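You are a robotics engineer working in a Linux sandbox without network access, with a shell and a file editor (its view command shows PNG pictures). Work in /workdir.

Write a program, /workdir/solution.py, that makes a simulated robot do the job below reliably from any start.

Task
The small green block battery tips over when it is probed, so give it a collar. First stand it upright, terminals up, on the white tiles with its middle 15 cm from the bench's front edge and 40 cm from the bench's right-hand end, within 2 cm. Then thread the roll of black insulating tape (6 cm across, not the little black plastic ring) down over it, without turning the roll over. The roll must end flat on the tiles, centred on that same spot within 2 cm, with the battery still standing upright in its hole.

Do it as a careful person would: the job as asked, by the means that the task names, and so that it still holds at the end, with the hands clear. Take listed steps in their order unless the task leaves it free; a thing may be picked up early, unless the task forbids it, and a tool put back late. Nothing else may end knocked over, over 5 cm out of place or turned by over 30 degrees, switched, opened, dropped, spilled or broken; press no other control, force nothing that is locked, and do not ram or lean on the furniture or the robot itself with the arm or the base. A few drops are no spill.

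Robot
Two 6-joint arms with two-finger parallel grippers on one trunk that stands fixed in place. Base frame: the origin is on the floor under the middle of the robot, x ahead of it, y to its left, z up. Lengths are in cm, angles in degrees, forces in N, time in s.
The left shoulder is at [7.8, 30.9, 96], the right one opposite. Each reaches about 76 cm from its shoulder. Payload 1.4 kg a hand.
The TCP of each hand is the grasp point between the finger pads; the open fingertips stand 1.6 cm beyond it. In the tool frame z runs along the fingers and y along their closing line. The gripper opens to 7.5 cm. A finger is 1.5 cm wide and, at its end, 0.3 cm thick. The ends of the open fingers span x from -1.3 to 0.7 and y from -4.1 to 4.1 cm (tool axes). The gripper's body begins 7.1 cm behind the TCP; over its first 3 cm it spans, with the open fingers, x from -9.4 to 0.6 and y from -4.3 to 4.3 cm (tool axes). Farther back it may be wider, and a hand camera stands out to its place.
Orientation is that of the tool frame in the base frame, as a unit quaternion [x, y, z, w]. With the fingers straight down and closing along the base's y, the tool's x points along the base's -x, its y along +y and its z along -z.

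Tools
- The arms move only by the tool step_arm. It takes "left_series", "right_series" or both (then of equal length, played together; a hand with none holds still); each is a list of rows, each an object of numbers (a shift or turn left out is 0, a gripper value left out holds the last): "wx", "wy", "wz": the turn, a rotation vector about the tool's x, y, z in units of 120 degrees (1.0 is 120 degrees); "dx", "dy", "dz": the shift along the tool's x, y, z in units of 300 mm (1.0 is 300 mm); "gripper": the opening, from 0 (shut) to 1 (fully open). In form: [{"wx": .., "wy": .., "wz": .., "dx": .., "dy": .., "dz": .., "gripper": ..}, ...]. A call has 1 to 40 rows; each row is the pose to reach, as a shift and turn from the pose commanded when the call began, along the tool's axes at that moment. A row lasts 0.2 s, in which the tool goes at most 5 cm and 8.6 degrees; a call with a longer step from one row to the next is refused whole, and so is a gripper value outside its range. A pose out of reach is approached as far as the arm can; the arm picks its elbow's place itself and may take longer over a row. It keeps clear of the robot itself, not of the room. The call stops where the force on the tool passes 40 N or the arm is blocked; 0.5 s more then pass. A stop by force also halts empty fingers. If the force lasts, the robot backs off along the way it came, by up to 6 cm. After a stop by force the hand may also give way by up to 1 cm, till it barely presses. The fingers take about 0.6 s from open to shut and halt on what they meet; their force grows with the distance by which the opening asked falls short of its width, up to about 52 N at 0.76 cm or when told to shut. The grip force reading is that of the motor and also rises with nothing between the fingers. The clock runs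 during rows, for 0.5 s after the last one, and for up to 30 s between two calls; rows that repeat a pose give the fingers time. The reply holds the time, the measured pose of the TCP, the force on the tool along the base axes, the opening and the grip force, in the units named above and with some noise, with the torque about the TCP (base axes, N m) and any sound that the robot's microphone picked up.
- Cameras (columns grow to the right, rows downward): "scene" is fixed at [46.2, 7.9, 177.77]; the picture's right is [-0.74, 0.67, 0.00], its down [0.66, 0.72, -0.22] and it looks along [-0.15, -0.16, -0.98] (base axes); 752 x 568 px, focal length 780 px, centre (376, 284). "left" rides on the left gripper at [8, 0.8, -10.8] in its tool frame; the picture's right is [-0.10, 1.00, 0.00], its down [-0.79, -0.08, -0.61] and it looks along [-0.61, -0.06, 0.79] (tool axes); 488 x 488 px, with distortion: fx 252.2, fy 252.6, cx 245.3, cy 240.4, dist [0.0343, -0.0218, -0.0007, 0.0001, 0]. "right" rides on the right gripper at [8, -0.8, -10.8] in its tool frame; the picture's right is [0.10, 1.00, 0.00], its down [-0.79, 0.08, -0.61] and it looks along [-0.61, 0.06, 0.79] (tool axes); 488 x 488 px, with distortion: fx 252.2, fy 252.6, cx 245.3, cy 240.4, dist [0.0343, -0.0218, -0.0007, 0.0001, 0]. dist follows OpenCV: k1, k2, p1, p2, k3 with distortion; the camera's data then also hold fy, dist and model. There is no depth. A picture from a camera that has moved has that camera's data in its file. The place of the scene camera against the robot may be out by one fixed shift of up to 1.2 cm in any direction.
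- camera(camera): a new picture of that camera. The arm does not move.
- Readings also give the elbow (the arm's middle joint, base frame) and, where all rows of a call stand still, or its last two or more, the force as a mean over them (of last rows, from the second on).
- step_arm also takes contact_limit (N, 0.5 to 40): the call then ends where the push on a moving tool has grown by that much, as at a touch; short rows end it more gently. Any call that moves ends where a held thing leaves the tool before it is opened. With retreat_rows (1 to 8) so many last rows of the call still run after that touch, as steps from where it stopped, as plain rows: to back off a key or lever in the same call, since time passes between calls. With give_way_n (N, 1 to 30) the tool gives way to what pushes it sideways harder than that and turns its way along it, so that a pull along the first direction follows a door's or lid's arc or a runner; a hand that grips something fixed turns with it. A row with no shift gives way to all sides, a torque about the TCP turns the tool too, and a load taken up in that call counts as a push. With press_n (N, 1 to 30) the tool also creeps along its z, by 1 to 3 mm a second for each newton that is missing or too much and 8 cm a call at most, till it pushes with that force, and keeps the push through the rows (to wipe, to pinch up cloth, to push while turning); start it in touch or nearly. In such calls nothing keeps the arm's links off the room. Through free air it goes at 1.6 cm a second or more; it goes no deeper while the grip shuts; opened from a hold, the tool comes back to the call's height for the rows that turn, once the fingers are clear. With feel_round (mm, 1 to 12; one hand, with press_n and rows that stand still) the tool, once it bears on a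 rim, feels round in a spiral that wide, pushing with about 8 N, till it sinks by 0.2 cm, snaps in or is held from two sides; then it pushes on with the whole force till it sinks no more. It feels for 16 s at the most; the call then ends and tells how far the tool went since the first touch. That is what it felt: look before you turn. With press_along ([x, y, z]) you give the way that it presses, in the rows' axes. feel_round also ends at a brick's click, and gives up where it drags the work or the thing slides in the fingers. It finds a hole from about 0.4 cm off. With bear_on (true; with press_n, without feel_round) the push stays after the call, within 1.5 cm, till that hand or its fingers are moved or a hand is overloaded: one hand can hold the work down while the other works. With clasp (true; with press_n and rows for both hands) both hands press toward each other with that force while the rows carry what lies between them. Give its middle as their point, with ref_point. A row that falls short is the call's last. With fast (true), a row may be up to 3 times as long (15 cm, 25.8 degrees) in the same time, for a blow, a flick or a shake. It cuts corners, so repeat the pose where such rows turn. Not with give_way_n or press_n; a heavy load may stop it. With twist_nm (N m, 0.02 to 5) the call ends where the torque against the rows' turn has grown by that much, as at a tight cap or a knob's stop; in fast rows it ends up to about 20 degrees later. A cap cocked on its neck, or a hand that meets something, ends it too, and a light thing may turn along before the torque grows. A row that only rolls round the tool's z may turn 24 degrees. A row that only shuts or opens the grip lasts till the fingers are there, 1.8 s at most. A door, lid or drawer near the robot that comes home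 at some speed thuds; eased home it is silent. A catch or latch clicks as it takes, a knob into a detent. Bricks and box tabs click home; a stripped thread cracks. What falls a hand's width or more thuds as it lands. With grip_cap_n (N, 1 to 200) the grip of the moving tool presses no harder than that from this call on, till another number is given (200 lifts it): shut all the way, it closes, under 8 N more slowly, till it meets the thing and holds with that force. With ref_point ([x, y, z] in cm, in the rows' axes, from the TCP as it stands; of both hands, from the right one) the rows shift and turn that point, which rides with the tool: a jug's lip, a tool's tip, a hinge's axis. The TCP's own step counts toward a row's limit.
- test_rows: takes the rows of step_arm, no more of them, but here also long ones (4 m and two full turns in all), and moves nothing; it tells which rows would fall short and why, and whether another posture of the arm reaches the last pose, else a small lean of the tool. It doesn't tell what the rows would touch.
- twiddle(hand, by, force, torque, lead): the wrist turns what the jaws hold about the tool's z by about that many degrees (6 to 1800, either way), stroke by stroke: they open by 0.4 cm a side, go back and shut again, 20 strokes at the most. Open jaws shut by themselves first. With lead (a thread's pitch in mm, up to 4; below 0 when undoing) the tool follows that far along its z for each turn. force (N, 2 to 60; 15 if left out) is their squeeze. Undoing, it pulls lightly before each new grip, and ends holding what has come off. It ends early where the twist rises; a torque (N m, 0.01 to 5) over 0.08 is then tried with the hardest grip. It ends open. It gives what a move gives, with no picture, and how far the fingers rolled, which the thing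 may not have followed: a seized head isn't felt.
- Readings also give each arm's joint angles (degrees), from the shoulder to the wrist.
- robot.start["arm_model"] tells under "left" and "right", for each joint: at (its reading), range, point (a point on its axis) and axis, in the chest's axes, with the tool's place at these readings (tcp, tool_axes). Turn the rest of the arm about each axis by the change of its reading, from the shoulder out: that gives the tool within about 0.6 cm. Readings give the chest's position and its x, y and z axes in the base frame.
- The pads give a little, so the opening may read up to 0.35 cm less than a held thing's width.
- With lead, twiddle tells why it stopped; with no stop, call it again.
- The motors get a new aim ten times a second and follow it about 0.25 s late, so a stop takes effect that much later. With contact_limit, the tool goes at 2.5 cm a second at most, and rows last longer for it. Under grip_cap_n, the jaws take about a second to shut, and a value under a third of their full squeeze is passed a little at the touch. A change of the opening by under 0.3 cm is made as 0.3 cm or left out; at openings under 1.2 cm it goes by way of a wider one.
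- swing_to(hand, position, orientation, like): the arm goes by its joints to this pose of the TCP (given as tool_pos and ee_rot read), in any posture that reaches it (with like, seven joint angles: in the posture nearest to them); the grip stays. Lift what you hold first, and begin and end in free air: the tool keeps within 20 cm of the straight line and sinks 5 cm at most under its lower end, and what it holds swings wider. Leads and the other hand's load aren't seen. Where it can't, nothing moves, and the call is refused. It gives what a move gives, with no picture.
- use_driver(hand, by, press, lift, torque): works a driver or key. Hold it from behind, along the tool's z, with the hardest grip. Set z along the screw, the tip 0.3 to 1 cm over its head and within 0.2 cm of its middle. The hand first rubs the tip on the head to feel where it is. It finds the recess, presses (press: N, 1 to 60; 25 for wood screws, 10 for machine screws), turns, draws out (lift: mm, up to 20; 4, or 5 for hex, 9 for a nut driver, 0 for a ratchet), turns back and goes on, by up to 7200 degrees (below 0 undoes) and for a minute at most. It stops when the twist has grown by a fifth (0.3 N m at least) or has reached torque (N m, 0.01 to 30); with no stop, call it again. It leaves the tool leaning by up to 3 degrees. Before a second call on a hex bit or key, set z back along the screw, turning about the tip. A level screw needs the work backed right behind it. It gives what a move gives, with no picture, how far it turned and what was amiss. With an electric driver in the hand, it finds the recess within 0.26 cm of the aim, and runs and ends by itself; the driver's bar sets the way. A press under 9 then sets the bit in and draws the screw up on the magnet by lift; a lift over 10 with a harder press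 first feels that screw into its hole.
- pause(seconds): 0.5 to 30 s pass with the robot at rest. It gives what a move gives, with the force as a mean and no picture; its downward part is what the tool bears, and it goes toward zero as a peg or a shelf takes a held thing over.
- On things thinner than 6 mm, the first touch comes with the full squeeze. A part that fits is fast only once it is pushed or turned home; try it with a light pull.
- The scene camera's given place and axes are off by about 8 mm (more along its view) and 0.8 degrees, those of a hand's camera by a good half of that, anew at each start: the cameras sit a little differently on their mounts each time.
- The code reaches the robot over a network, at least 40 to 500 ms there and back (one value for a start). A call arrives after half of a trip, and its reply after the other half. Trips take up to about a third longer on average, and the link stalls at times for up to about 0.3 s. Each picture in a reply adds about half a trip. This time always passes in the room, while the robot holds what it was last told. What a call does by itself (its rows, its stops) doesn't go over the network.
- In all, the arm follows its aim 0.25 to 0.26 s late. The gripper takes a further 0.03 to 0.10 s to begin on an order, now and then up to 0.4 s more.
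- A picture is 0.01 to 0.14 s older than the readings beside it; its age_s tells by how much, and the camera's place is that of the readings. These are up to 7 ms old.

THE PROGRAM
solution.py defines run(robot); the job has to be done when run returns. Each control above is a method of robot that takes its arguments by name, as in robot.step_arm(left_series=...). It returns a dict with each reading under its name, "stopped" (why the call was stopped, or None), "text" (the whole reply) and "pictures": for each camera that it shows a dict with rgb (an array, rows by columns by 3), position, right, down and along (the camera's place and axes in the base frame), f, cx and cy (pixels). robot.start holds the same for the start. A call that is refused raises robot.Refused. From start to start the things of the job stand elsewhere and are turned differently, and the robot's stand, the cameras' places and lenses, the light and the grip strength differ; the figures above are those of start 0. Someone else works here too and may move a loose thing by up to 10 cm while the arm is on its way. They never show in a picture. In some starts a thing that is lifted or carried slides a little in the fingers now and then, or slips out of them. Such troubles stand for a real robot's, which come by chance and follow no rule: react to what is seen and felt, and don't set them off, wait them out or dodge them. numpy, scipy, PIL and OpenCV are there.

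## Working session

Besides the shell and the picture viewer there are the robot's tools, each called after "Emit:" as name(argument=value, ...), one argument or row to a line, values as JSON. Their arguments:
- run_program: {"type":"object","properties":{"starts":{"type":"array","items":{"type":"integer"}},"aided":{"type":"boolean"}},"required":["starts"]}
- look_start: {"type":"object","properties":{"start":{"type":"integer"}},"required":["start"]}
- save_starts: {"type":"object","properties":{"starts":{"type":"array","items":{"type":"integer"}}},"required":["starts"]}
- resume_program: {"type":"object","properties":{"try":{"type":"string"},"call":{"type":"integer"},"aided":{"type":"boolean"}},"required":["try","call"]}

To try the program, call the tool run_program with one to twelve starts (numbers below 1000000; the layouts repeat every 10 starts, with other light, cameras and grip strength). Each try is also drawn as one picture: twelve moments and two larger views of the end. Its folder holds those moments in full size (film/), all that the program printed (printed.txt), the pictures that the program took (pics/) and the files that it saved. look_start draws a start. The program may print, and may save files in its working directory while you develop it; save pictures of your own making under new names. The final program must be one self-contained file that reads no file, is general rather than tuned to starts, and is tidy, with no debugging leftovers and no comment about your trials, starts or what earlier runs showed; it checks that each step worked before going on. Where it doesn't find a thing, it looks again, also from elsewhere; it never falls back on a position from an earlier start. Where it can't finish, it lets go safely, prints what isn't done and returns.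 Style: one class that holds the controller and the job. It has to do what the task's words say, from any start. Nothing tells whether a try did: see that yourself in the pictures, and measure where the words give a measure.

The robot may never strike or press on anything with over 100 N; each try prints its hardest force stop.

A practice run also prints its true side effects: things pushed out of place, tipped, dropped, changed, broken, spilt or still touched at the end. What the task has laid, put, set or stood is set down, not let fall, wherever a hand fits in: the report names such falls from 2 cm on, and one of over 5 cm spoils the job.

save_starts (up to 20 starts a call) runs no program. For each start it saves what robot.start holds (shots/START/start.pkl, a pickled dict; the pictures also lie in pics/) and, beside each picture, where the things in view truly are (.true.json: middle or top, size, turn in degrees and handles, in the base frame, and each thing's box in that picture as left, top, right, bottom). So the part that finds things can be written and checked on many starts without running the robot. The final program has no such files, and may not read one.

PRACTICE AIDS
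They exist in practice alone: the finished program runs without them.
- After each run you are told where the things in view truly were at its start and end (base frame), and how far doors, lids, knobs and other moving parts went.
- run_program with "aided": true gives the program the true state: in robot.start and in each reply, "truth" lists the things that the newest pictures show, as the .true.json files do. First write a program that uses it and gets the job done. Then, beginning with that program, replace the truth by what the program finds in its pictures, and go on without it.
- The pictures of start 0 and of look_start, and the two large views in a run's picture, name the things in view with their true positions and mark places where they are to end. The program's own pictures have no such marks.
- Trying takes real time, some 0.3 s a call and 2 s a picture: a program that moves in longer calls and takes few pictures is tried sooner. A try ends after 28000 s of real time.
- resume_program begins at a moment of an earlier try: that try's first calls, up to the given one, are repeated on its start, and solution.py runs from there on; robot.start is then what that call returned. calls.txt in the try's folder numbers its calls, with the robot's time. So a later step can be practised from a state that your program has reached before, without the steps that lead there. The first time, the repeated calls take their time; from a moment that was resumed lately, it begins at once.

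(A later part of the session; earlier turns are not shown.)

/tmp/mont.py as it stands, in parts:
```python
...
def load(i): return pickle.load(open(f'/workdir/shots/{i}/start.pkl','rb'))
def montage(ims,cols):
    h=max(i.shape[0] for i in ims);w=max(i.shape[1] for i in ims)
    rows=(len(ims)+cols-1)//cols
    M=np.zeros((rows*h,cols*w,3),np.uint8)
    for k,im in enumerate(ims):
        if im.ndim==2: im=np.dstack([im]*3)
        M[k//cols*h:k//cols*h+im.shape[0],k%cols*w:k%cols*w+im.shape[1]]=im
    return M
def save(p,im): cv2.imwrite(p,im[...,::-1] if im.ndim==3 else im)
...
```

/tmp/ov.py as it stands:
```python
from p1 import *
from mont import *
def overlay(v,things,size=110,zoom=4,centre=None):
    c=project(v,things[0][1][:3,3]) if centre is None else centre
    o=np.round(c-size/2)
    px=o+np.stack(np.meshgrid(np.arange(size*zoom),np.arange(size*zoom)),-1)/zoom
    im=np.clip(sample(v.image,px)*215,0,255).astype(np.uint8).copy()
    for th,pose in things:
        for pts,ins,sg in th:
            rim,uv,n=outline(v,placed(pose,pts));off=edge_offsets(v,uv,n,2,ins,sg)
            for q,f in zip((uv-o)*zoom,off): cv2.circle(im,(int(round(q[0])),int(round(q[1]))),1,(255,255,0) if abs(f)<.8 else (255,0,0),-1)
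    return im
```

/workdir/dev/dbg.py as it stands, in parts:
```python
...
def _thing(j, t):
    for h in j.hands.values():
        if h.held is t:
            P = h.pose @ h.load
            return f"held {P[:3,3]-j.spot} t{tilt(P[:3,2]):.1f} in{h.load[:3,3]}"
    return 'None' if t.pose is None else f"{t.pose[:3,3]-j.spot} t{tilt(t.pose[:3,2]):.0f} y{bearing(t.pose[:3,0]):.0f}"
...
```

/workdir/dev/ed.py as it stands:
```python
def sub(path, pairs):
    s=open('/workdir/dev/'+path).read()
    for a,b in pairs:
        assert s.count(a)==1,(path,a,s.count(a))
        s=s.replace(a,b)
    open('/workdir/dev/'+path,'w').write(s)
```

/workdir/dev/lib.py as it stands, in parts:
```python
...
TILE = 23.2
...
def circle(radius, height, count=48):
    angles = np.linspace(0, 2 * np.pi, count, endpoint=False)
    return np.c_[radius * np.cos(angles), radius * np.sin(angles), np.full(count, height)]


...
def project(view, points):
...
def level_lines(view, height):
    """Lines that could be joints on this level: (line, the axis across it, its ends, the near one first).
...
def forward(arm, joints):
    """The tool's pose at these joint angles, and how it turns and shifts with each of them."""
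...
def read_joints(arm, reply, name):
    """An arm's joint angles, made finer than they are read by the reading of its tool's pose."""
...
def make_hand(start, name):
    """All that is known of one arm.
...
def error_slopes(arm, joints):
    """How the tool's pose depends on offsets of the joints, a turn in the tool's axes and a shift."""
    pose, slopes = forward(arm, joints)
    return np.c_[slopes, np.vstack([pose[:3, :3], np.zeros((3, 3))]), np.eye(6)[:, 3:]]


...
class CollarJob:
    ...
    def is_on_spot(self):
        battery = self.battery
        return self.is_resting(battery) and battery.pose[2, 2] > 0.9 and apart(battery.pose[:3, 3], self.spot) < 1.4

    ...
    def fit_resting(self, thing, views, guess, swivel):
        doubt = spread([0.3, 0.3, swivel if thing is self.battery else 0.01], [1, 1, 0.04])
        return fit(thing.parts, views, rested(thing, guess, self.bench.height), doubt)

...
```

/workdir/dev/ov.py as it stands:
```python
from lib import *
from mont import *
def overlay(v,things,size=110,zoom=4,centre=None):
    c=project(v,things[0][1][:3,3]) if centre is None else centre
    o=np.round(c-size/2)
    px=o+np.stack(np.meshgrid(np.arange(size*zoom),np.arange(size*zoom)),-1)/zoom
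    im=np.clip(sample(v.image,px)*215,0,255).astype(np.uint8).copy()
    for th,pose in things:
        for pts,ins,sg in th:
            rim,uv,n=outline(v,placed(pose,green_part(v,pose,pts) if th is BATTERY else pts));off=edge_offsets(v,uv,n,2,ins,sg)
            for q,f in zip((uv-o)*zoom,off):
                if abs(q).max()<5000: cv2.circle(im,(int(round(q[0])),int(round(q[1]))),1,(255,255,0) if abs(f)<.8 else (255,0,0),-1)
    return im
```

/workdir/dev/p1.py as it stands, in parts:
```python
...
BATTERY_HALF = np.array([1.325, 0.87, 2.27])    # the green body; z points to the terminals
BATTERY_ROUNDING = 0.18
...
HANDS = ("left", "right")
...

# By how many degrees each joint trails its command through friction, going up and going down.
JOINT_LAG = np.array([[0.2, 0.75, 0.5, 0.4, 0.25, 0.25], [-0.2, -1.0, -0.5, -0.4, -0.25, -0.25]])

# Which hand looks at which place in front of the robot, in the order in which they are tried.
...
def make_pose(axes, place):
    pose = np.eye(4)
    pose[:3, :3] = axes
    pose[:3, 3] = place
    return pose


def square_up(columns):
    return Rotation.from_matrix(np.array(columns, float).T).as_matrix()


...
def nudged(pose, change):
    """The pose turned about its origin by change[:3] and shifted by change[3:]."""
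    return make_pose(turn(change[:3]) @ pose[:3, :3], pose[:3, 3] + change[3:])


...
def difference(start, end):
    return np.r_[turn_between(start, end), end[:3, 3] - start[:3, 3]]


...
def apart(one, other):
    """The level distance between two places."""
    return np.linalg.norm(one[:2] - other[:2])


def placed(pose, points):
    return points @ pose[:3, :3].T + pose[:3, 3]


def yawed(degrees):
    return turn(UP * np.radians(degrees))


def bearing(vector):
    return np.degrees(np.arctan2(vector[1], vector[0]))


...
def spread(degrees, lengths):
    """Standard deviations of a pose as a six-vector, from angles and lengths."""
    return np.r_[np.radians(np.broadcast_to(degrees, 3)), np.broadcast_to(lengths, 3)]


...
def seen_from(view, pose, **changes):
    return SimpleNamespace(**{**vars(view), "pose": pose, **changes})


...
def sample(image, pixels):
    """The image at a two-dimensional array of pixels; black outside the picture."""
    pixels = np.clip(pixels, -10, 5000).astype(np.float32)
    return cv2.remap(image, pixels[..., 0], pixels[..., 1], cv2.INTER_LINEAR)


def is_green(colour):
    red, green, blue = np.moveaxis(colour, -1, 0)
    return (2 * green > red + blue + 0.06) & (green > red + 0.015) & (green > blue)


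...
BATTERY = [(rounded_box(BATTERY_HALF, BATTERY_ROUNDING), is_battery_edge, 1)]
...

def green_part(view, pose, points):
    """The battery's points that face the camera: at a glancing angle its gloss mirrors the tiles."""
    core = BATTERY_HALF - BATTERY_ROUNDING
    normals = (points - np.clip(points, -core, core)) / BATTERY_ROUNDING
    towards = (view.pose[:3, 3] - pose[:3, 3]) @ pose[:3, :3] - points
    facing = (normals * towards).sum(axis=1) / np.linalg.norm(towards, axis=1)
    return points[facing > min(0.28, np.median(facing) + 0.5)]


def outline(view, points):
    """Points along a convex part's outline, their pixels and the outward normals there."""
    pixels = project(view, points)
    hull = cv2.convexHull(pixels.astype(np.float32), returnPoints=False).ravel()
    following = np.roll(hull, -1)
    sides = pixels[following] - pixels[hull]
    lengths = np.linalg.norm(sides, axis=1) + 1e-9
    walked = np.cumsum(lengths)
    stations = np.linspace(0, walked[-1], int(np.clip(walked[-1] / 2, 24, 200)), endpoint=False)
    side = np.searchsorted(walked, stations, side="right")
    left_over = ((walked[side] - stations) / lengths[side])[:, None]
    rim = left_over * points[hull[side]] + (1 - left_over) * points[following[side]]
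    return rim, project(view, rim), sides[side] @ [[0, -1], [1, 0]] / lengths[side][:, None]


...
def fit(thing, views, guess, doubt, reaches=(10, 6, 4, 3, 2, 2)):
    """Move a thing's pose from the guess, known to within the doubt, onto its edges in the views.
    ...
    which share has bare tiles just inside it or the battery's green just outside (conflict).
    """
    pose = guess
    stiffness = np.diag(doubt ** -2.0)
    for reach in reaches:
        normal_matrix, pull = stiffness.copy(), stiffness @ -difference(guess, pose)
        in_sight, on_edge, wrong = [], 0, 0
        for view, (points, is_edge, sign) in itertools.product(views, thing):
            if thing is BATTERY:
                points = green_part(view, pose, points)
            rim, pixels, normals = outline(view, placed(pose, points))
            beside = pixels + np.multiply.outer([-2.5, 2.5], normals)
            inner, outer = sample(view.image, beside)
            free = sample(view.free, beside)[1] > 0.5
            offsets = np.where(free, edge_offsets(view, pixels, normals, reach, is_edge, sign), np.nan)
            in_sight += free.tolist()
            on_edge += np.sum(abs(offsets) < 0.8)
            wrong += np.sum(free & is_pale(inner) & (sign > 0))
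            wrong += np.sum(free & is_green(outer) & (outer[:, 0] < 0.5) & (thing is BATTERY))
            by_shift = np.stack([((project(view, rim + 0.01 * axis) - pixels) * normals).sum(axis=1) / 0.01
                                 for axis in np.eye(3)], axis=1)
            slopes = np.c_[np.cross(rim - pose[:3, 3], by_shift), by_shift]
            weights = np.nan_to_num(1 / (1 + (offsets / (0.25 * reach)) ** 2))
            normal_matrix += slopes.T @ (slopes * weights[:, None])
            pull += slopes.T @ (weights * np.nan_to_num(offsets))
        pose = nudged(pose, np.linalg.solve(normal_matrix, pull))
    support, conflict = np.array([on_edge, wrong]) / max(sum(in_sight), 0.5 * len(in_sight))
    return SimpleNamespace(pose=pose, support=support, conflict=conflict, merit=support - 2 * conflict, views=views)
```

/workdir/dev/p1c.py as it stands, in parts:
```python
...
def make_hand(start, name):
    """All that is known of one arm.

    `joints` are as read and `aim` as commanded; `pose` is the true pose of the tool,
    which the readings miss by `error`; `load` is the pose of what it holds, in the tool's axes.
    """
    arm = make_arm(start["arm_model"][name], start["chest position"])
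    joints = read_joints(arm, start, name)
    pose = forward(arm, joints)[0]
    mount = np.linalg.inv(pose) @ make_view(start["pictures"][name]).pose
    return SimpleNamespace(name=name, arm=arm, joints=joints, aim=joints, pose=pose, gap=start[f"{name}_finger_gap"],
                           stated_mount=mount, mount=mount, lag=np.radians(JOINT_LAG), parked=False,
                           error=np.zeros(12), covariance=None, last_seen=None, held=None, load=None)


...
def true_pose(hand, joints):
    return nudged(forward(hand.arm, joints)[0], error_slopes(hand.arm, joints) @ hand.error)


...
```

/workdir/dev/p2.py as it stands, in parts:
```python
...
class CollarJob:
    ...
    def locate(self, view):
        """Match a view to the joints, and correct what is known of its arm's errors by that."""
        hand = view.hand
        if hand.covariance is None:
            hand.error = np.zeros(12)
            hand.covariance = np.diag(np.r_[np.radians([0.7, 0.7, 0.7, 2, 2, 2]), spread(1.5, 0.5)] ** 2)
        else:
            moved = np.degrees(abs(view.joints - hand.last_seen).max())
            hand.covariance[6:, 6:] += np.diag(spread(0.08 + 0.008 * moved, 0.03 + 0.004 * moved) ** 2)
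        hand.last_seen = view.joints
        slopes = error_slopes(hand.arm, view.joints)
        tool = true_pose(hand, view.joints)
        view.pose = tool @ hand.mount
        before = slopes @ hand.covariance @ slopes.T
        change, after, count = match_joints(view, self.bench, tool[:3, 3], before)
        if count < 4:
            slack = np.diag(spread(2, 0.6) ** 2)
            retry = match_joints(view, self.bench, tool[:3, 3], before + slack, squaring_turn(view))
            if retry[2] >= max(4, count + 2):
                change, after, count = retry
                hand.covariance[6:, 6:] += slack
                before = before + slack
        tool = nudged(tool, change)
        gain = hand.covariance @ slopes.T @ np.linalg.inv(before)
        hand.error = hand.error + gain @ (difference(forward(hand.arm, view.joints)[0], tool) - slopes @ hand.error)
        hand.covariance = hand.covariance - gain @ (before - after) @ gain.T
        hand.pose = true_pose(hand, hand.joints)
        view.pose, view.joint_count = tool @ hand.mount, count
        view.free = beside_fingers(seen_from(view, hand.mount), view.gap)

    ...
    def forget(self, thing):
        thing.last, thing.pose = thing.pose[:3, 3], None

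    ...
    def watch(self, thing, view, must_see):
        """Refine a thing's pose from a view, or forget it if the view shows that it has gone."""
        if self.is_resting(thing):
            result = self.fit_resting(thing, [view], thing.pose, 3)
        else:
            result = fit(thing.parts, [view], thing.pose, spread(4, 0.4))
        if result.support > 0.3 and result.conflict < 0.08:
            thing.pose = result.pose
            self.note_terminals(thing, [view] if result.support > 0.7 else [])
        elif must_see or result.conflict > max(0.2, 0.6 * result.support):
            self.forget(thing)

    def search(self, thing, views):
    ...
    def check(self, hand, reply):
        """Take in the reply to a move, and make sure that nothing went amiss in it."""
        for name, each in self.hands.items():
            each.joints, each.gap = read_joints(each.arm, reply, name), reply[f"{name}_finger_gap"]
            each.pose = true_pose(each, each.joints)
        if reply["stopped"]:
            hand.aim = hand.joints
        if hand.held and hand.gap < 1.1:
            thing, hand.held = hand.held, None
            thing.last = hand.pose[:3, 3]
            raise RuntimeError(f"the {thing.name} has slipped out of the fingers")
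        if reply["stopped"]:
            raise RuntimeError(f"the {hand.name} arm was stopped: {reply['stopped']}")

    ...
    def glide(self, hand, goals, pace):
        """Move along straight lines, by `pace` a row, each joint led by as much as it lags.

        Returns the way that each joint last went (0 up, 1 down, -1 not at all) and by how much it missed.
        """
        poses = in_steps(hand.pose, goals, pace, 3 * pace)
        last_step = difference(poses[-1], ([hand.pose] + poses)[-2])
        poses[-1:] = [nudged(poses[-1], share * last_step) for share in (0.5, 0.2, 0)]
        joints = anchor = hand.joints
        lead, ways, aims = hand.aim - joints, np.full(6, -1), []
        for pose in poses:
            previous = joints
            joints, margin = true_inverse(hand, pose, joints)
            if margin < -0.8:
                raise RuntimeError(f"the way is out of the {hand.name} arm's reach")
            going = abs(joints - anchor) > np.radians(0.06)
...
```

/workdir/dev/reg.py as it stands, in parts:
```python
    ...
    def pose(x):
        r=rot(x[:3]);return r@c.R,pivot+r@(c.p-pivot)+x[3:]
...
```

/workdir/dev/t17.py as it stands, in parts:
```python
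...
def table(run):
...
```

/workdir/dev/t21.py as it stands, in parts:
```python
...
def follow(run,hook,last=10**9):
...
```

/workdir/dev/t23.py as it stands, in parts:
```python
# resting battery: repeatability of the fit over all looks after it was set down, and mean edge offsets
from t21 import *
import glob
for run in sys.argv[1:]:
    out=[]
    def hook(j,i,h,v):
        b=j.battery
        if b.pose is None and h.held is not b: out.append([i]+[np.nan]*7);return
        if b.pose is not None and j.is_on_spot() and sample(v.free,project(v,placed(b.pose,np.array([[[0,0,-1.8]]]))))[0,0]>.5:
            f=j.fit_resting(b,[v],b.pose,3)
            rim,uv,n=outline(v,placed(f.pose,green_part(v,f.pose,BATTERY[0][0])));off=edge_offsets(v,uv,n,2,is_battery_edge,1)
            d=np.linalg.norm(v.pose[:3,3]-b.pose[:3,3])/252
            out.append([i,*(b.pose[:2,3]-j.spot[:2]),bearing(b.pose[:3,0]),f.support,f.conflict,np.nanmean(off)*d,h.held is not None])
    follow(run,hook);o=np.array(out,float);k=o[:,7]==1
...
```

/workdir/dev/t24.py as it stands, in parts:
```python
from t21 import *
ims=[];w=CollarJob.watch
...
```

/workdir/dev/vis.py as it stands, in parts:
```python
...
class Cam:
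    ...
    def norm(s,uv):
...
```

View /workdir/dev/m_a.png

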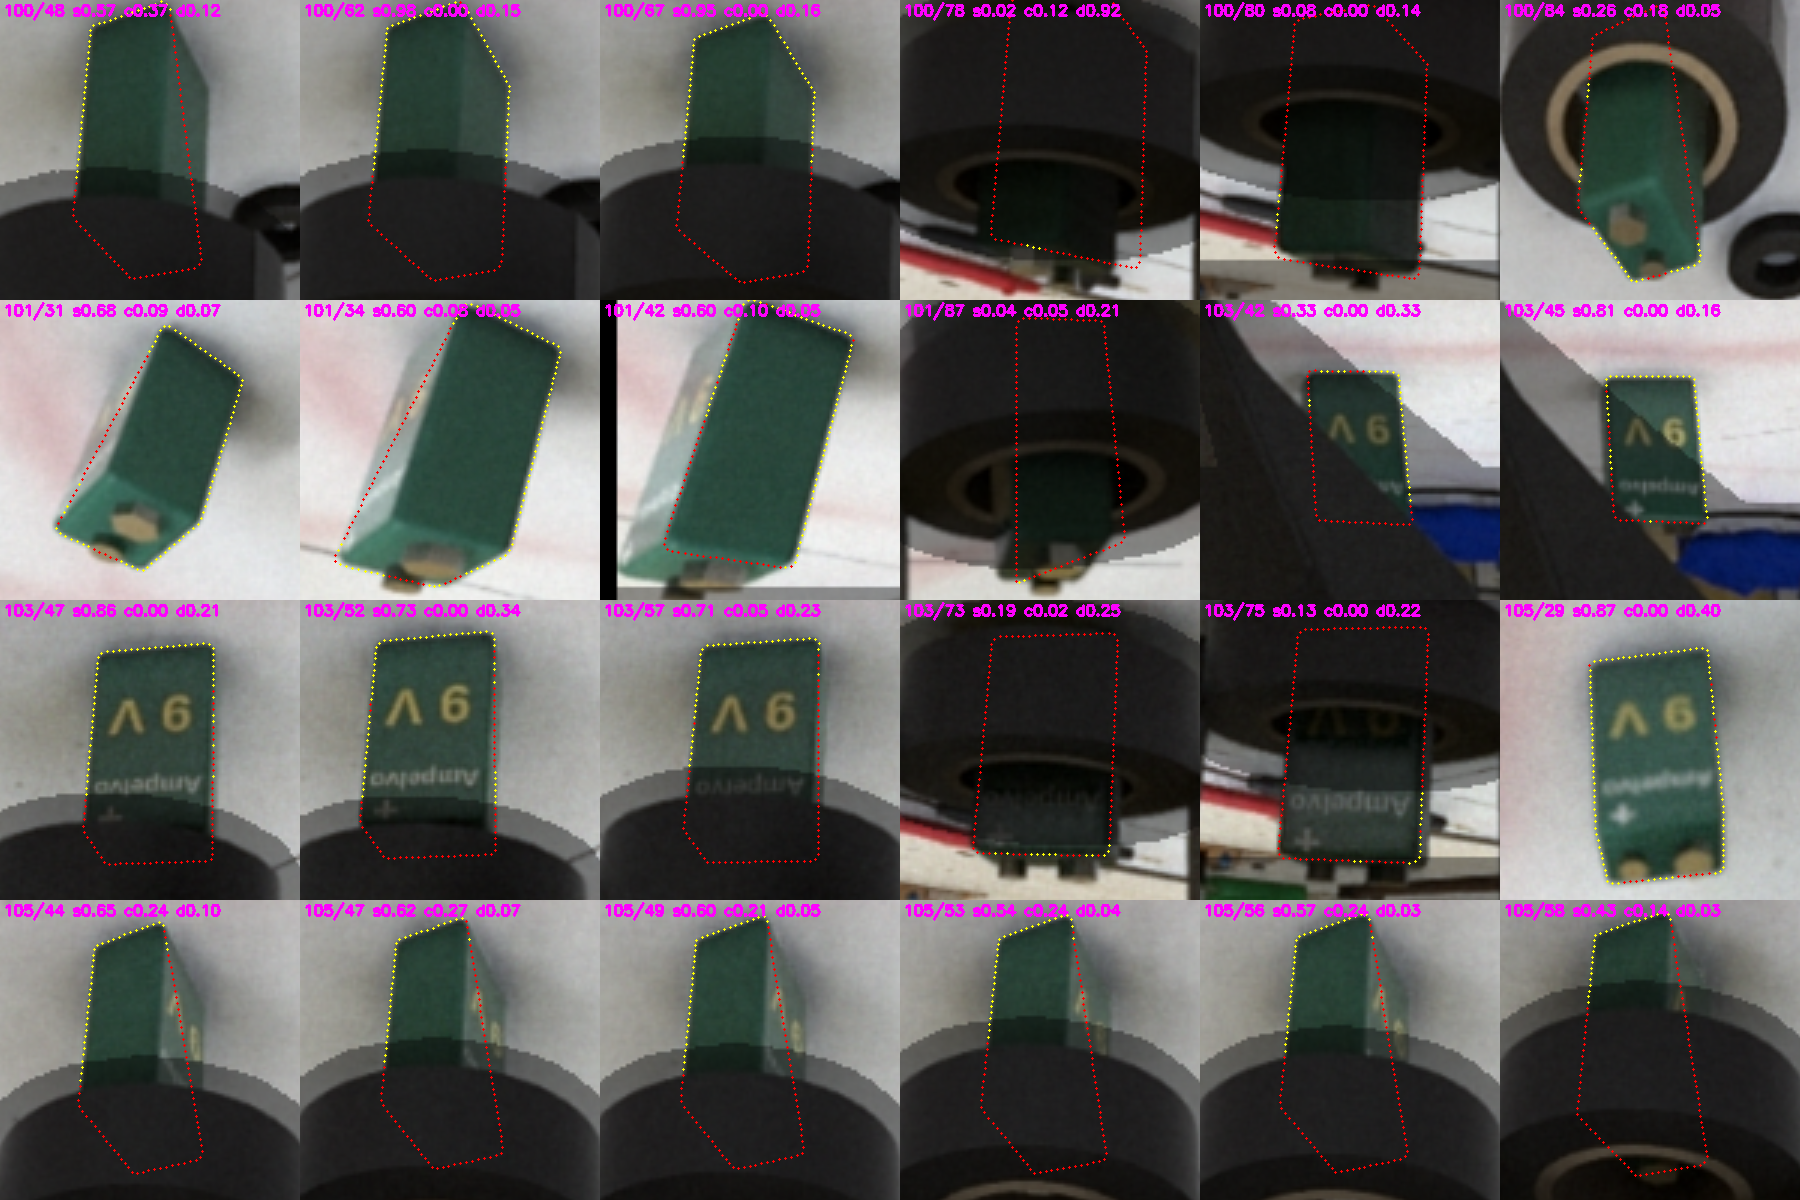

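```bash
cd /workdir/dev && python3 - <<'E'
from ed import sub
s=open('p1.py').read()
a=s.index('def green_part'); b=s.index('def outline(view')
s=s[:a]+'''def is_glancing(view, pose, rim):
    """Which points of the battery's outline bound a face seen so flat that its gloss mirrors the tiles."""
    points, towards = (rim - pose[:3, 3]) @ pose[:3, :3], (view.pose[:3, 3] - rim) @ pose[:3, :3]
    facing = np.sign(points) * towards * (abs(points) > BATTERY_HALF - 1.1 * BATTERY_ROUNDING)
    return facing.max(axis=1) < 0.33 * np.linalg.norm(towards, axis=1)


'''+s[b:]
open('p1.py','w').write(s)
sub('p1.py',[
('''            if thing is BATTERY:
                points = green_part(view, pose, points)
''',''),
('''            free = sample(view.free, beside)[1] > 0.5
''','''            free = sample(view.free, beside)[1] > 0.5
            if thing is BATTERY:
                free &= ~is_glancing(view, pose, rim)
                wrong += np.sum(free & is_green(outer) & (outer[:, 0] < 0.5))
'''),
('''            wrong += np.sum(free & is_green(outer) & (outer[:, 0] < 0.5) & (thing is BATTERY))
''',''),
])
sub('p2.py',[('if result.support > 0.3 and result.conflict < 0.08:','if result.support > 0.4 and result.conflict < 0.1:')])
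sub('ov.py',[("rim,uv,n=outline(v,placed(pose,green_part(v,pose,pts) if th is BATTERY else pts))","rim,uv,n=outline(v,placed(pose,pts));uv=uv[~is_glancing(v,pose,rim)] if th is BATTERY else uv;n=n[~is_glancing(v,pose,rim)] if th is BATTERY else n")])
sub('t23.py',[("green_part(v,f.pose,BATTERY[0][0])","BATTERY[0][0]")])
E
./build.sh dbg.py; (python3 t23.py 008_start10{0,1,2,3,4,5,6,7,8,9} 2>/dev/null) & python3 t24.py 008_start10{0,1,3,5,6,4,7,9}; wait
```

```text
008_start100 lost 0 sd [0.06 0.05 0.23] held-free [-0.06 -0.04] sup 0.0 con 0.0 off -0.0
008_start101 lost 0 sd [0.04 0.04 0.49] held-free [-0.03 -0.  ] sup 0.28 con 0.0 off -0.011
008_start102 lost 0 sd [0.02 0.01 0.29] held-free [-0.02 -0.  ] sup 0.26 con 0.0 off -0.007
008_start103 lost 0 sd [0.06 0.1  0.26] held-free [-0.   -0.09] sup 0.29 con 0.0 off -0.003
008_start104 lost 0 sd [0.05 0.01 0.24] held-free [-0.04  0.01] sup 0.2 con 0.0 off -0.01
008_start105 lost 0 sd [0.04 0.02 0.16] held-free [-0.01  0.02] sup 0.27 con 0.0 off 0.007
008_start106 lost 0 sd [0.01 0.01 0.16] held-free [-0.02  0.01] sup 0.23 con 0.0 off 0.001
008_start107 lost 0 sd [0.04 0.02 0.33] held-free [-0.01  0.01] sup 0.37 con 0.0 off -0.008
008_start108 lost 0 sd [0.01 0.01 0.24] held-free [-0. -0.] sup 0.28 con 0.0 off -0.0
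008_start109 lost 0 sd [0.02 0.06 0.27] held-free [0.02 0.03] sup 0.28 con 0.0 off -0.01
```

View /workdir/dev/m_a.png

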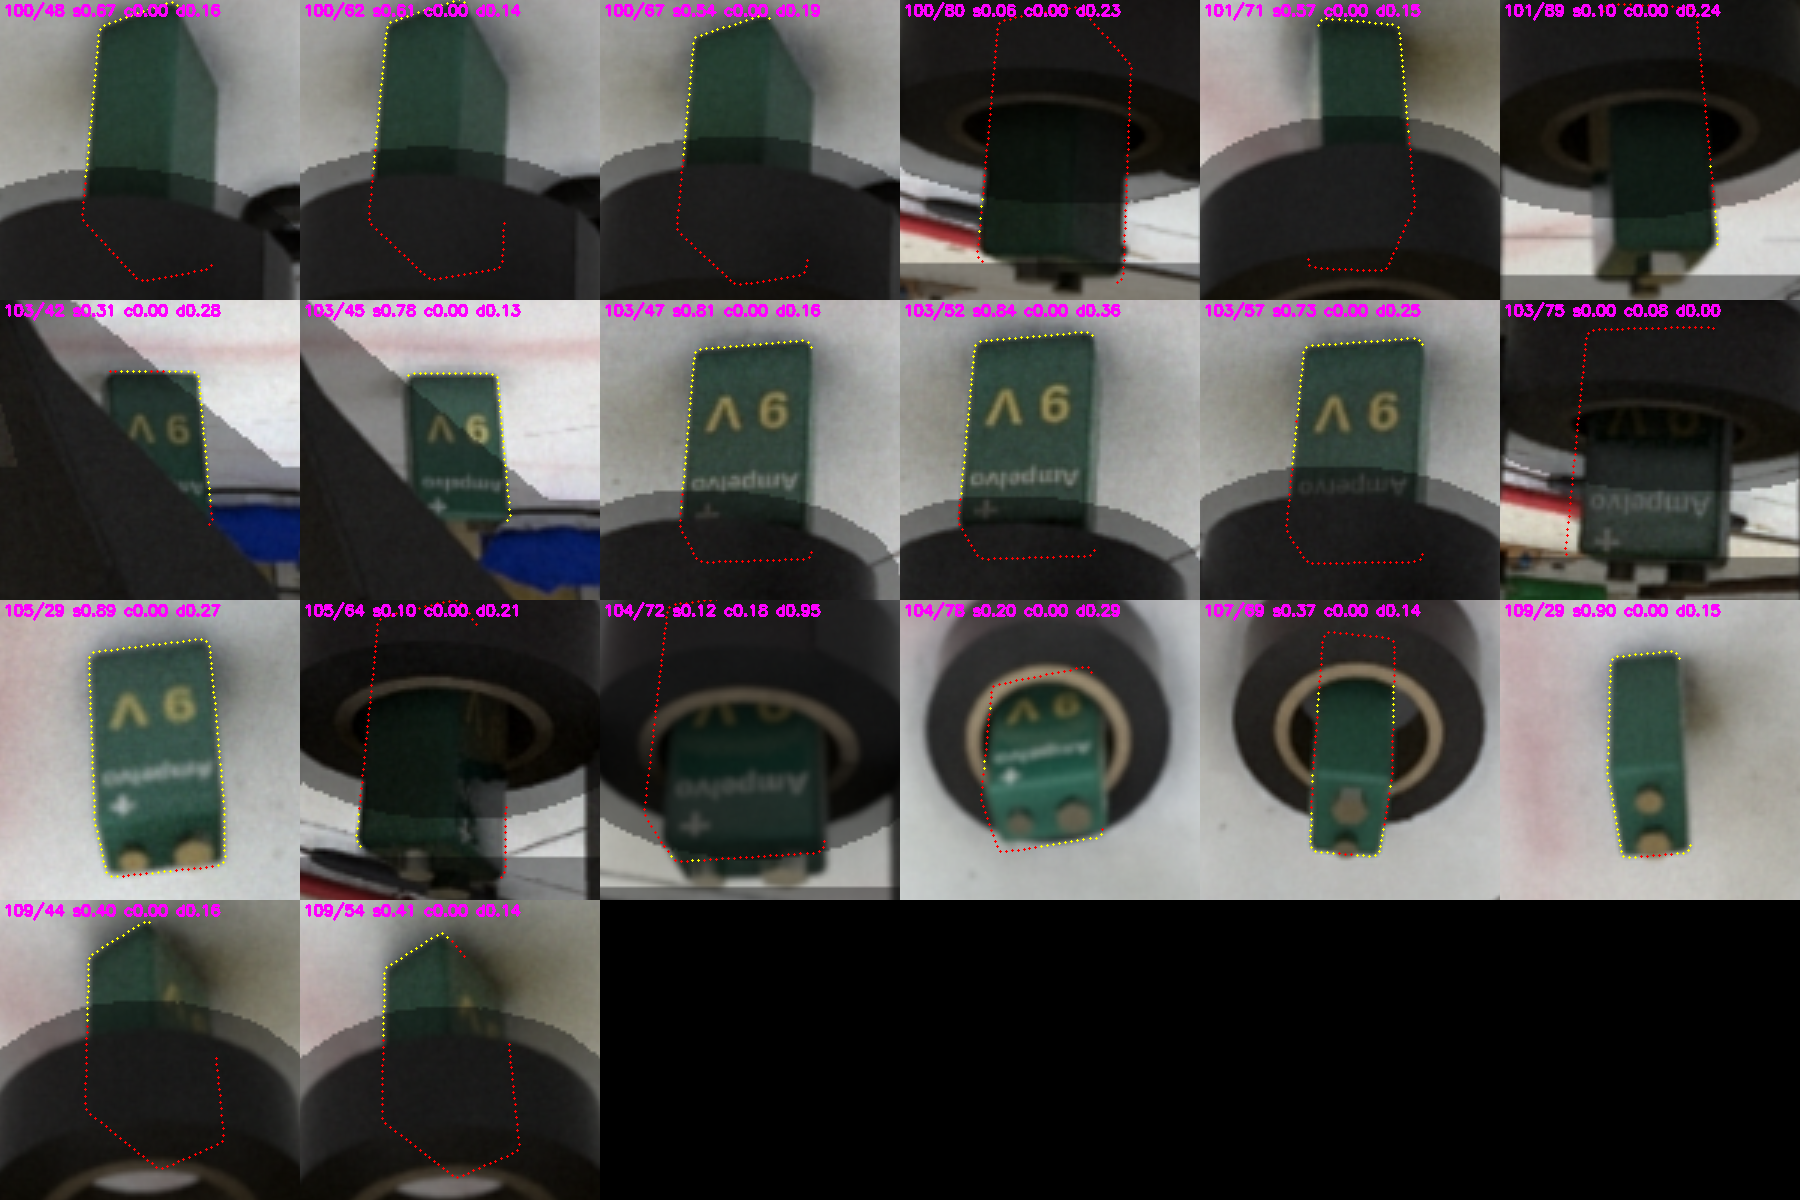

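```bash
cd /workdir/dev && grep look ../runs/008_start103/trace.txt | sed -n 8,30p | cut -c1-130; cat > t25.py <<'E'
from t21 import *
import lib
run=sys.argv[1];want=[int(a) for a in sys.argv[2:]];ims=[]
def hook(j,i,h,v):
    if i+1 in want:
        im=np.clip(v.image*215,0,255).astype(np.uint8).copy()
        for ax in (0,1):
            for k in range(-3,4):
                P=np.full((400,3),j.bench.height);P[:,ax]=j.bench.joints[ax]+k*TILE;P[:,1-ax]=np.linspace(j.bench.corner[1-ax],j.bench.corner[1-ax]+(34 if ax else 100),400)
                if P[0,ax]<j.bench.corner[ax] or (ax==0 and P[0,0]>j.bench.corner[0]+34): continue
                ok=(P-v.pose[:3,3])@v.pose[:3,2]>2
                for q in project(v,P[ok])[::4]:
                    if abs(q).max()<1000: cv2.circle(im,(int(round(q[0])),int(round(q[1]))),1,(0,160,255),-1)
        for l,ax,e in level_lines(v,j.bench.height):
            q=project(v,e).round().astype(int);cv2.line(im,tuple(q[0].tolist()),tuple(q[1].tolist()),(255,0,0),1)
        S=error_slopes(h.arm,h.joints);sd=np.sqrt((S@h.covariance@S.T).diagonal())
        print(i+1,v.joint_count,'err',np.degrees((S@h.error)[:3]),(S@h.error)[3:],'sd',np.degrees(sd[:3]),sd[3:])
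        cv2.putText(im,f'{i+1} n{v.joint_count}',(5,25),0,.8,(255,0,255),2);ims.append(im)
follow(run,hook,max(want)+1);save('m_a.png',montage(ims,3))
E
python3 t25.py 008_start103 45 47 52 57 62 67
```

```text
[30] look l n3 d0.05/0.1 B held [ 0.09 -0.1   2.25] t0.2 in[ 0.03 -0.    1.31] R [ -1.88 -14.41   0.95] t0 y0
[34] look l n4 d0.15/0.1 B [ 0.06 -0.08  2.25] t0 y135 R [ -1.88 -14.43   0.95] t0 y0
[37] look r n4 d0.23/0.6 B [ 0.07 -0.07  2.27] t0 y134 R [ -1.85 -14.4    0.94] t0 y-0
[40] look r n3 d0.14/0.2 B [ 0.04 -0.09  2.27] t0 y135 R [ -1.84 -14.36   0.91] t0 y0
[42] look r n3 d0.16/0.2 B [-0.17 -0.34  2.27] t0 y133 R [ -1.85 -14.22   0.84] t0 y0
[45] look r n3 d0.08/0.1 B [-0.06 -0.21  2.27] t0 y134 R held [ -1.79 -14.4    2.11] t0.6 in[-0.    0.01  1.2 ]
[47] look r n3 d0.27/0.4 B [ 0.03 -0.06  2.27] t0 y136 R held [-0.02 -0.59  6.65] t0.7 in[0.02 0.02 1.2 ]
[52] look r n2 d0.07/0.3 B [ 0.13 -0.41  2.27] t0 y136 R held [ 0.03 -0.26  6.68] t0.5 in[0.02 0.02 1.19]
[57] look r n3 d0.28/0.2 B [ 0.07 -0.17  2.28] t0 y136 R held [-0.14 -0.23  5.93] t0.3 in[0.02 0.01 1.2 ]
[61] look r n2 d0.05/0.1 B [ 0.01 -0.11  2.28] t0 y135 R held [-0.   -0.17  5.76] t0.1 in[0.01 0.01 1.21]
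[63] look r n2 d0.03/0.1 B [-0.03 -0.08  2.27] t0 y136 R held [ 0.01 -0.1   4.97] t0.3 in[0.02 0.01 1.2 ]
[68] look r n1 d0.01/0.0 B [-0.03 -0.08  2.27] t0 y136 R held [ 0.03 -0.21  3.36] t0.2 in[0.01 0.01 1.2 ]
[73] look r n1 d0.09/0.1 B [-0.03 -0.08  2.27] t0 y136 R held [-0.01 -0.08  2.08] t0.2 in[0.01 0.01 1.2 ]
[75] look r n1 d0.03/0.0 B [-0.03 -0.08  2.27] t0 y136 R held [-0.14 -0.02  0.97] t0.2 in[0.04 0.02 1.17]
[79] look r n4 d0.18/0.1 B [-0.03 -0.08  2.27] t0 y136 R [ 0.08 -0.14  0.96] t0 y0
45 3 err [ 1.77 -0.68  0.8 ] [ 0.03 -0.05  0.15] sd [0.12 0.11 0.11] [0.02 0.07 0.06]
47 3 err [ 1.54 -0.31  0.73] [-0.11 -0.24  0.12] sd [0.14 0.16 0.21] [0.09 0.06 0.02]
52 2 err [ 1.65 -0.21  1.  ] [-0.1  -0.29  0.16] sd [0.07 0.14 0.15] [0.09 0.06 0.03]
57 3 err [ 1.43 -0.27  0.91] [-0.29 -0.09  0.15] sd [0.06 0.11 0.14] [0.08 0.05 0.03]
```

View /workdir/dev/m_a.png

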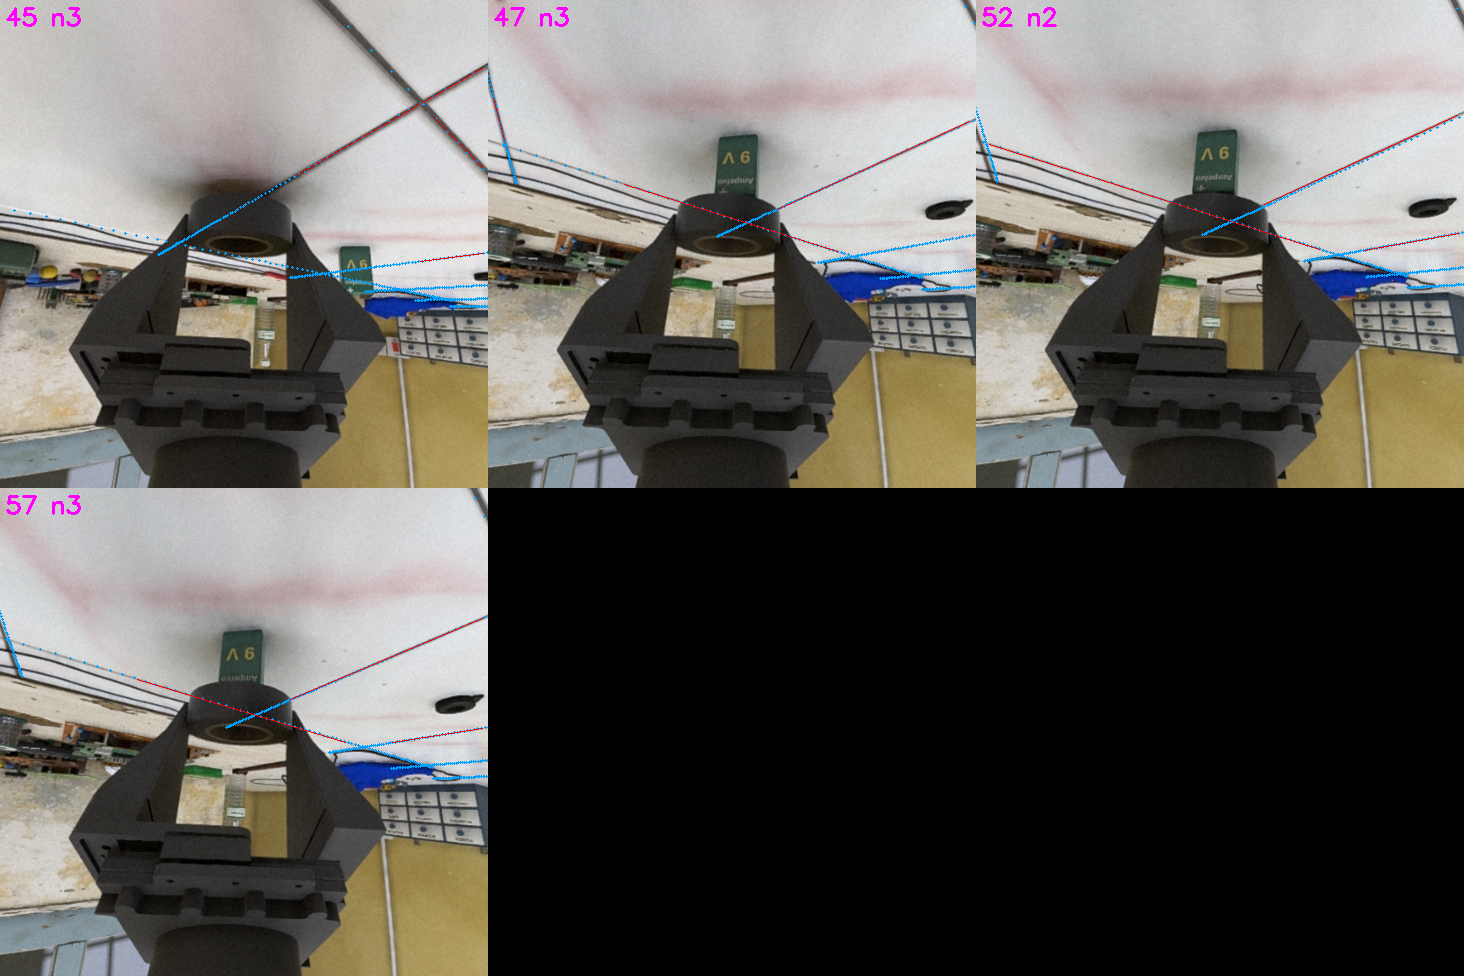

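```bash
cd /workdir/dev && cat > t20.py <<'E'
from replay import *
np.set_printoptions(precision=2,suppress=True,linewidth=220,floatmode='fixed',sign=' ')
for run in sys.argv[1:]:
    L=pickle.load(open(f'/workdir/runs/{run}/log.pkl','rb'));st=L[0][2]
    H={h:make_hand(st,h) for h in HANDS};D=[]
    for i in range(1,len(L)-1):
        n,k,r=L[i];n2,k2,r2=L[i+1]
        if n in('step_arm',) and n2=='camera' and 'refused' not in r:
            h=k2['camera'];q=read_joints(H[h].arm,r,h)
            p=r2['pictures'][h];cam=make_pose(square_up([p['right'],p['down'],p['along']]),p['position'])
            d=difference(forward(H[h].arm,q)[0],cam@np.linalg.inv(H[h].stated_mount));D.append([i+2,np.linalg.norm(d[3:])])
            if len(sys.argv)==2: print(i+2,h[0],np.degrees(d[:3]),d[3:],np.degrees(q),p['age_s'])
    D=np.array(D);print(run,np.percentile(D[:,1],[50,90,100]))
E
python3 t20.py 008_start103; python3 t20.py 008_start10{0,1,2,4,5,6,7,8,9}
```

```text
13 l [-0.01 -0.13 -0.05] [ 0.05 -0.08  0.04] [  1.49  14.38 115.52  30.22  68.62 -42.71] 0.025
17 l [-0.02 -0.12  0.04] [ 0.05 -0.05  0.02] [  1.59  19.26 119.70  20.91  68.61 -42.42] 0.045
21 l [-0.05 -0.10  0.05] [ 0.03 -0.07  0.05] [  1.87  16.61 119.22  23.61  69.00 -41.70] 0.044
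23 l [-0.02 -0.14  0.01] [ 0.05 -0.05  0.06] [ 29.11  56.12  54.54  41.34  81.50 -12.88] 0.039
26 l [-0.00 -0.11  0.06] [ 0.04 -0.04  0.05] [ 29.41  55.67  56.79  39.11  81.18 -12.49] 0.026
28 l [-0.06 -0.13 -0.01] [ 0.05 -0.07  0.04] [ 29.37  55.90  57.52  38.12  81.37 -12.58] 0.039
30 l [-0.01 -0.13  0.02] [ 0.02 -0.10  0.04] [ 29.42  55.98  57.82  37.63  81.50 -12.61] 0.032
34 l [-0.04 -0.11  0.07] [ 0.04 -0.05  0.06] [ 29.30  54.86  42.09  54.11  81.60 -12.70] 0.054
40 r [ 0.09  0.02  0.09] [-0.01  0.02 -0.02] [17.93 35.12 95.71 15.32 84.49 -9.60] 0.039
42 r [ 0.05  0.07  0.09] [-0.02 -0.00 -0.02] [18.21 37.70 97.83 10.42 84.61 -9.39] 0.025
45 r [ 0.05  0.08  0.14] [-0.04  0.03 -0.01] [18.24 36.17 97.30 12.61 84.78 -9.39] 0.018
47 r [ 0.02  0.09  0.05] [-0.01 -0.01 -0.02] [ 32.50  50.63  60.63  34.92  92.62   2.11] 0.021
52 r [ 0.24 -0.08  0.14] [ 0.05  0.07  0.01] [ 32.80  51.01  60.13  34.74  92.70   2.29] 0.026
57 r [ 0.05  0.04  0.10] [ 0.01  0.01 -0.01] [ 32.74  50.76  62.39  32.41  92.97   2.39] 0.046
61 r [ 0.07  0.10  0.10] [-0.02 -0.00 -0.04] [ 32.62  51.09  62.30  32.00  92.81   2.43] 0.018
63 r [ 0.01  0.06  0.13] [-0.00 -0.00 -0.03] [ 32.63  51.38  63.68  30.09  92.77   2.51] 0.035
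68 r [ 0.05  0.07  0.13] [-0.01  0.02 -0.01] [ 32.54  52.53  65.13  27.82  92.80   2.51] 0.024
73 r [-0.00  0.05  0.09] [-0.02 -0.01 -0.03] [ 32.61  53.60  65.83  26.23  92.52   2.31] 0.033
75 r [ 0.01  0.05  0.14] [-0.02  0.03 -0.01] [ 32.73  54.29  67.32  23.93  92.62   2.59] 0.023
79 r [ 0.02  0.02  0.09] [ 0.01  0.00 -0.01] [ 32.62  50.01  54.40  40.70  92.51   2.48] 0.025
008_start103 [ 0.04  0.10  0.11]
008_start100 [ 0.03  0.04  0.09]
008_start101 [ 0.07  0.08  0.13]
008_start102 [ 0.06  0.09  0.11]
008_start104 [ 0.06  0.08  0.08]
008_start105 [ 0.03  0.05  0.07]
008_start106 [ 0.05  0.06  0.12]
008_start107 [ 0.03  0.05  0.07]
008_start108 [ 0.04  0.06  0.06]
008_start109 [ 0.04  0.05  0.11]
```

```bash
cd /workdir/dev && cat > t26.py <<'E'
# apparent shift of the standing battery between threading looks, by the readings alone, against joint lags
from t21 import *
np.set_printoptions(precision=2,suppress=True,linewidth=220,floatmode='fixed',sign=' ')
from t17 import table
import t17,lib
t17.read_pose=lambda r,h:make_pose(Rotation.from_quat(r[f"{h}_ee_rot"]).as_matrix(),r[f"{h}_tool_pos"])
for run in sys.argv[1:]:
    T={o[0]:o for o in table(run)};S={}
    def hook(j,i,h,v):
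        b=j.battery
        if h.held is j.roll and j.is_on_spot() and apart(h.pose[:3,3],b.pose[:3,3])<2:
            p=j.robot.L[i][2]['pictures'][h.name];cam=make_pose(square_up([p['right'],p['down'],p['along']]),p['position']);read=cam@np.linalg.inv(h.stated_mount)
            S.setdefault('e',difference(read,h.pose))
            f=j.fit_resting(b,[seen_from(v,nudged(read,S['e'])@h.mount)],b.pose,.01)
            S.setdefault('b',f.pose[:3,3])
            hd=bearing(h.pose[:3,3]-h.arm.points[0])
            if f.support>.4: print(run[-3:],i,(f.pose[:3,3]-S['b'])@yawed(hd),'lag',T[i-1][3] if i-1 in T else '')
    follow(run,hook)
E
python3 t26.py 008_start10{0,1,3,5,6,9}
```

```text
100 47 [ 0.00  0.00  0.00] lag [ 0.15  0.73 -0.92  0.56  0.21  0.26]
100 49 [ 0.17 -0.01  0.00] lag [ 0.22 -0.99  0.03 -0.16  0.18  0.10]
100 52 [ 0.17 -0.04  0.00] lag [ 0.06 -0.92 -0.50 -0.50  0.04  0.14]
100 57 [ 0.10 -0.16  0.00] lag [ 0.09 -0.88 -0.23 -0.12  0.15  0.11]
100 61 [ 0.03 -0.19  0.00] lag [-0.11  0.78 -1.35  0.80 -0.13  0.10]
100 66 [ 0.08 -0.28 -0.00] lag [-0.16  0.55  0.22  0.25 -0.13  0.10]
100 70 [ 0.04 -0.24  0.00] lag [-0.20  0.49 -0.41 -0.21  0.28  0.07]
100 72 [ 0.03 -0.26  0.00] lag [-0.14  0.61  0.37 -0.91  0.46  0.21]
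101 63 [ 0.00  0.00  0.00] lag [ 0.29  0.43  0.57 -0.76  0.46  0.45]
101 65 [ 0.04 -0.03  0.00] lag [ 0.17  0.61 -0.30 -0.18  0.29  0.03]
101 70 [ 0.05  0.21 -0.00] lag [-0.07  0.14  0.12 -0.31  0.14  0.18]
101 73 [ 0.13  0.14  0.00] lag [-0.11 -0.95 -0.48  0.13 -0.31 -0.16]
101 76 [ 0.07  0.22  0.00] lag [-0.12 -0.88 -0.52  0.01 -0.29  0.17]
101 78 [ 0.05  0.21 -0.00] lag [-0.03  0.65 -0.73  0.20 -0.10  0.26]
103 46 [ 0.00  0.00  0.00] lag [ 0.30  0.76 -0.79 -0.42  0.41  0.41]
103 51 [ 0.04 -0.27  0.00] lag [-0.02  0.33 -0.27 -0.06 -0.10 -0.07]
103 56 [ 0.07 -0.32  0.00] lag [-0.20 -0.85  0.26 -0.62  0.33  0.31]
103 60 [-0.04 -0.27 -0.00] lag [-0.28  0.42  0.14 -0.38 -0.35 -0.14]
103 62 [-0.04 -0.24 -0.00] lag [-0.26  0.76  0.17 -0.50 -0.37 -0.21]
105 43 [ 0.00  0.00  0.00] lag [-0.25  0.28  1.03 -1.27 -0.49 -0.40]
105 46 [ 0.03 -0.01 -0.00] lag [-0.10 -0.94 -0.11 -0.43 -0.04 -0.17]
105 48 [-0.01  0.11  0.00] lag [ 0.10  0.49 -0.49  0.11  0.38 -0.13]
105 52 [ 0.04  0.23 -0.00] lag [ 0.09 -1.01 -0.55  0.23 -0.02 -0.13]
105 55 [ 0.02  0.23 -0.00] lag [ 0.14  0.45 -0.16 -0.88 -0.20  0.25]
105 57 [-0.03  0.24 -0.00] lag [ 0.15  0.50  0.55 -0.88 -0.16  0.26]
106 40 [ 0.00  0.00  0.00] lag [-0.22  0.87 -0.19  0.01 -0.33 -0.46]
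106 42 [-0.01 -0.00  0.00] lag [-0.20  0.56  0.16 -0.50  0.08 -0.40]
106 47 [ 0.03  0.16  0.00] lag [-0.13  0.42 -0.50 -0.09 -0.29 -0.26]
106 57 [ 0.02  0.15  0.00] lag [ 0.22  0.65 -0.56 -0.46  0.31  0.15]
109 40 [ 0.00  0.00  0.00] lag [ 0.23  1.21 -1.68  0.97 -0.28 -0.60]
109 41 [-0.01  0.01  0.00] lag 
109 43 [ 0.07  0.22  0.00] lag [-0.18 -0.91  0.11 -0.18 -0.53 -0.31]
109 48 [ 0.00  0.30 -0.00] lag [-0.16  1.04 -0.83  0.46  0.11 -0.34]
109 53 [-0.00  0.11 -0.00] lag [ 0.12  1.02 -0.94  0.27 -0.26 -0.23]
109 58 [ 0.04  0.15 -0.00] lag [-0.04  0.36 -0.15 -0.31 -0.33  0.01]
```

```bash
cd /workdir/dev && python3 - <<'E'
from ed import sub
sub('p1.py',[
('''# By how many degrees each joint trails its command through friction, going up and going down.
JOINT_LAG = np.array([[0.2, 0.75, 0.5, 0.4, 0.25, 0.25], [-0.2, -1.0, -0.5, -0.4, -0.25, -0.25]])
''','''# How far each joint trails its command, going up and going down, and how much play it has that no weight takes up.
JOINT_LAG = np.radians([[0.32, 0.65, 0.45, 0.4, 0.28, 0.25], [-0.32, -1.0, -0.55, -0.45, -0.28, -0.25]])
JOINT_PLAY = np.radians([0.13, 0, 0, 0, 0, 0])
''')])
sub('p1c.py',[('lag=np.radians(JOINT_LAG)','lag=JOINT_LAG.copy()')])
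sub('p2.py',[
('''            each.joints, each.gap = read_joints(each.arm, reply, name), reply[f"{name}_finger_gap"]
            each.pose = true_pose(each, each.joints)
        if reply["stopped"]:
            hand.aim = hand.joints
''','''            motors = read_joints(each.arm, reply, name)
            each.joints = np.clip(each.joints, motors - JOINT_PLAY, motors + JOINT_PLAY)
            each.pose, each.gap = true_pose(each, each.joints), reply[f"{name}_finger_gap"]
        if reply["stopped"]:
            hand.aim = read_joints(hand.arm, reply, hand.name)
'''),
('for share in (0.5, 0.2, 0)]','for share in (0.5, 0.2, 0, 0, 0)]'),
('''            hand.covariance[6:, 6:] += np.diag(spread(0.08 + 0.008 * moved, 0.03 + 0.004 * moved) ** 2)
''','''            drift = np.r_[0.6 * JOINT_PLAY, spread(0.1 + 0.008 * moved, 0.035 + 0.004 * moved)]
            hand.covariance += np.diag(drift ** 2)
'''),
('''        elif must_see or result.conflict > max(0.2, 0.6 * result.support):
            self.forget(thing)
''','''        elif must_see or all(each.conflict > max(0.2, 0.6 * each.support)
                             for each in (result, fit(thing.parts, [view], thing.pose, spread(1, 1), (2,)))):
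            self.forget(thing)
'''),
])
E
./build.sh dbg.py; sed -i 's/return f"held {P\[:3,3\]-j.spot} t{tilt(P\[:3,2\]):.1f} in{h.load\[:3,3\]}"/return f"held {P[:3,3]-j.spot} t{tilt(P[:3,2]):.1f} in{h.load[:3,3]}"/' dbg.py; python3 t23.py 008_start10{0,3,9} 2>/dev/null
```

```text
008_start100 lost 0 sd [0.06 0.02 0.19] held-free [-0.1  0. ] sup 0.0 con 0.0 off -0.001
008_start103 lost 0 sd [0.04 0.04 0.28] held-free [-0.02  0.01] sup 0.29 con 0.0 off -0.004
008_start109 lost 0 sd [0.01 0.02 0.26] held-free [ 0.   -0.01] sup 0.24 con 0.0 off -0.01
```

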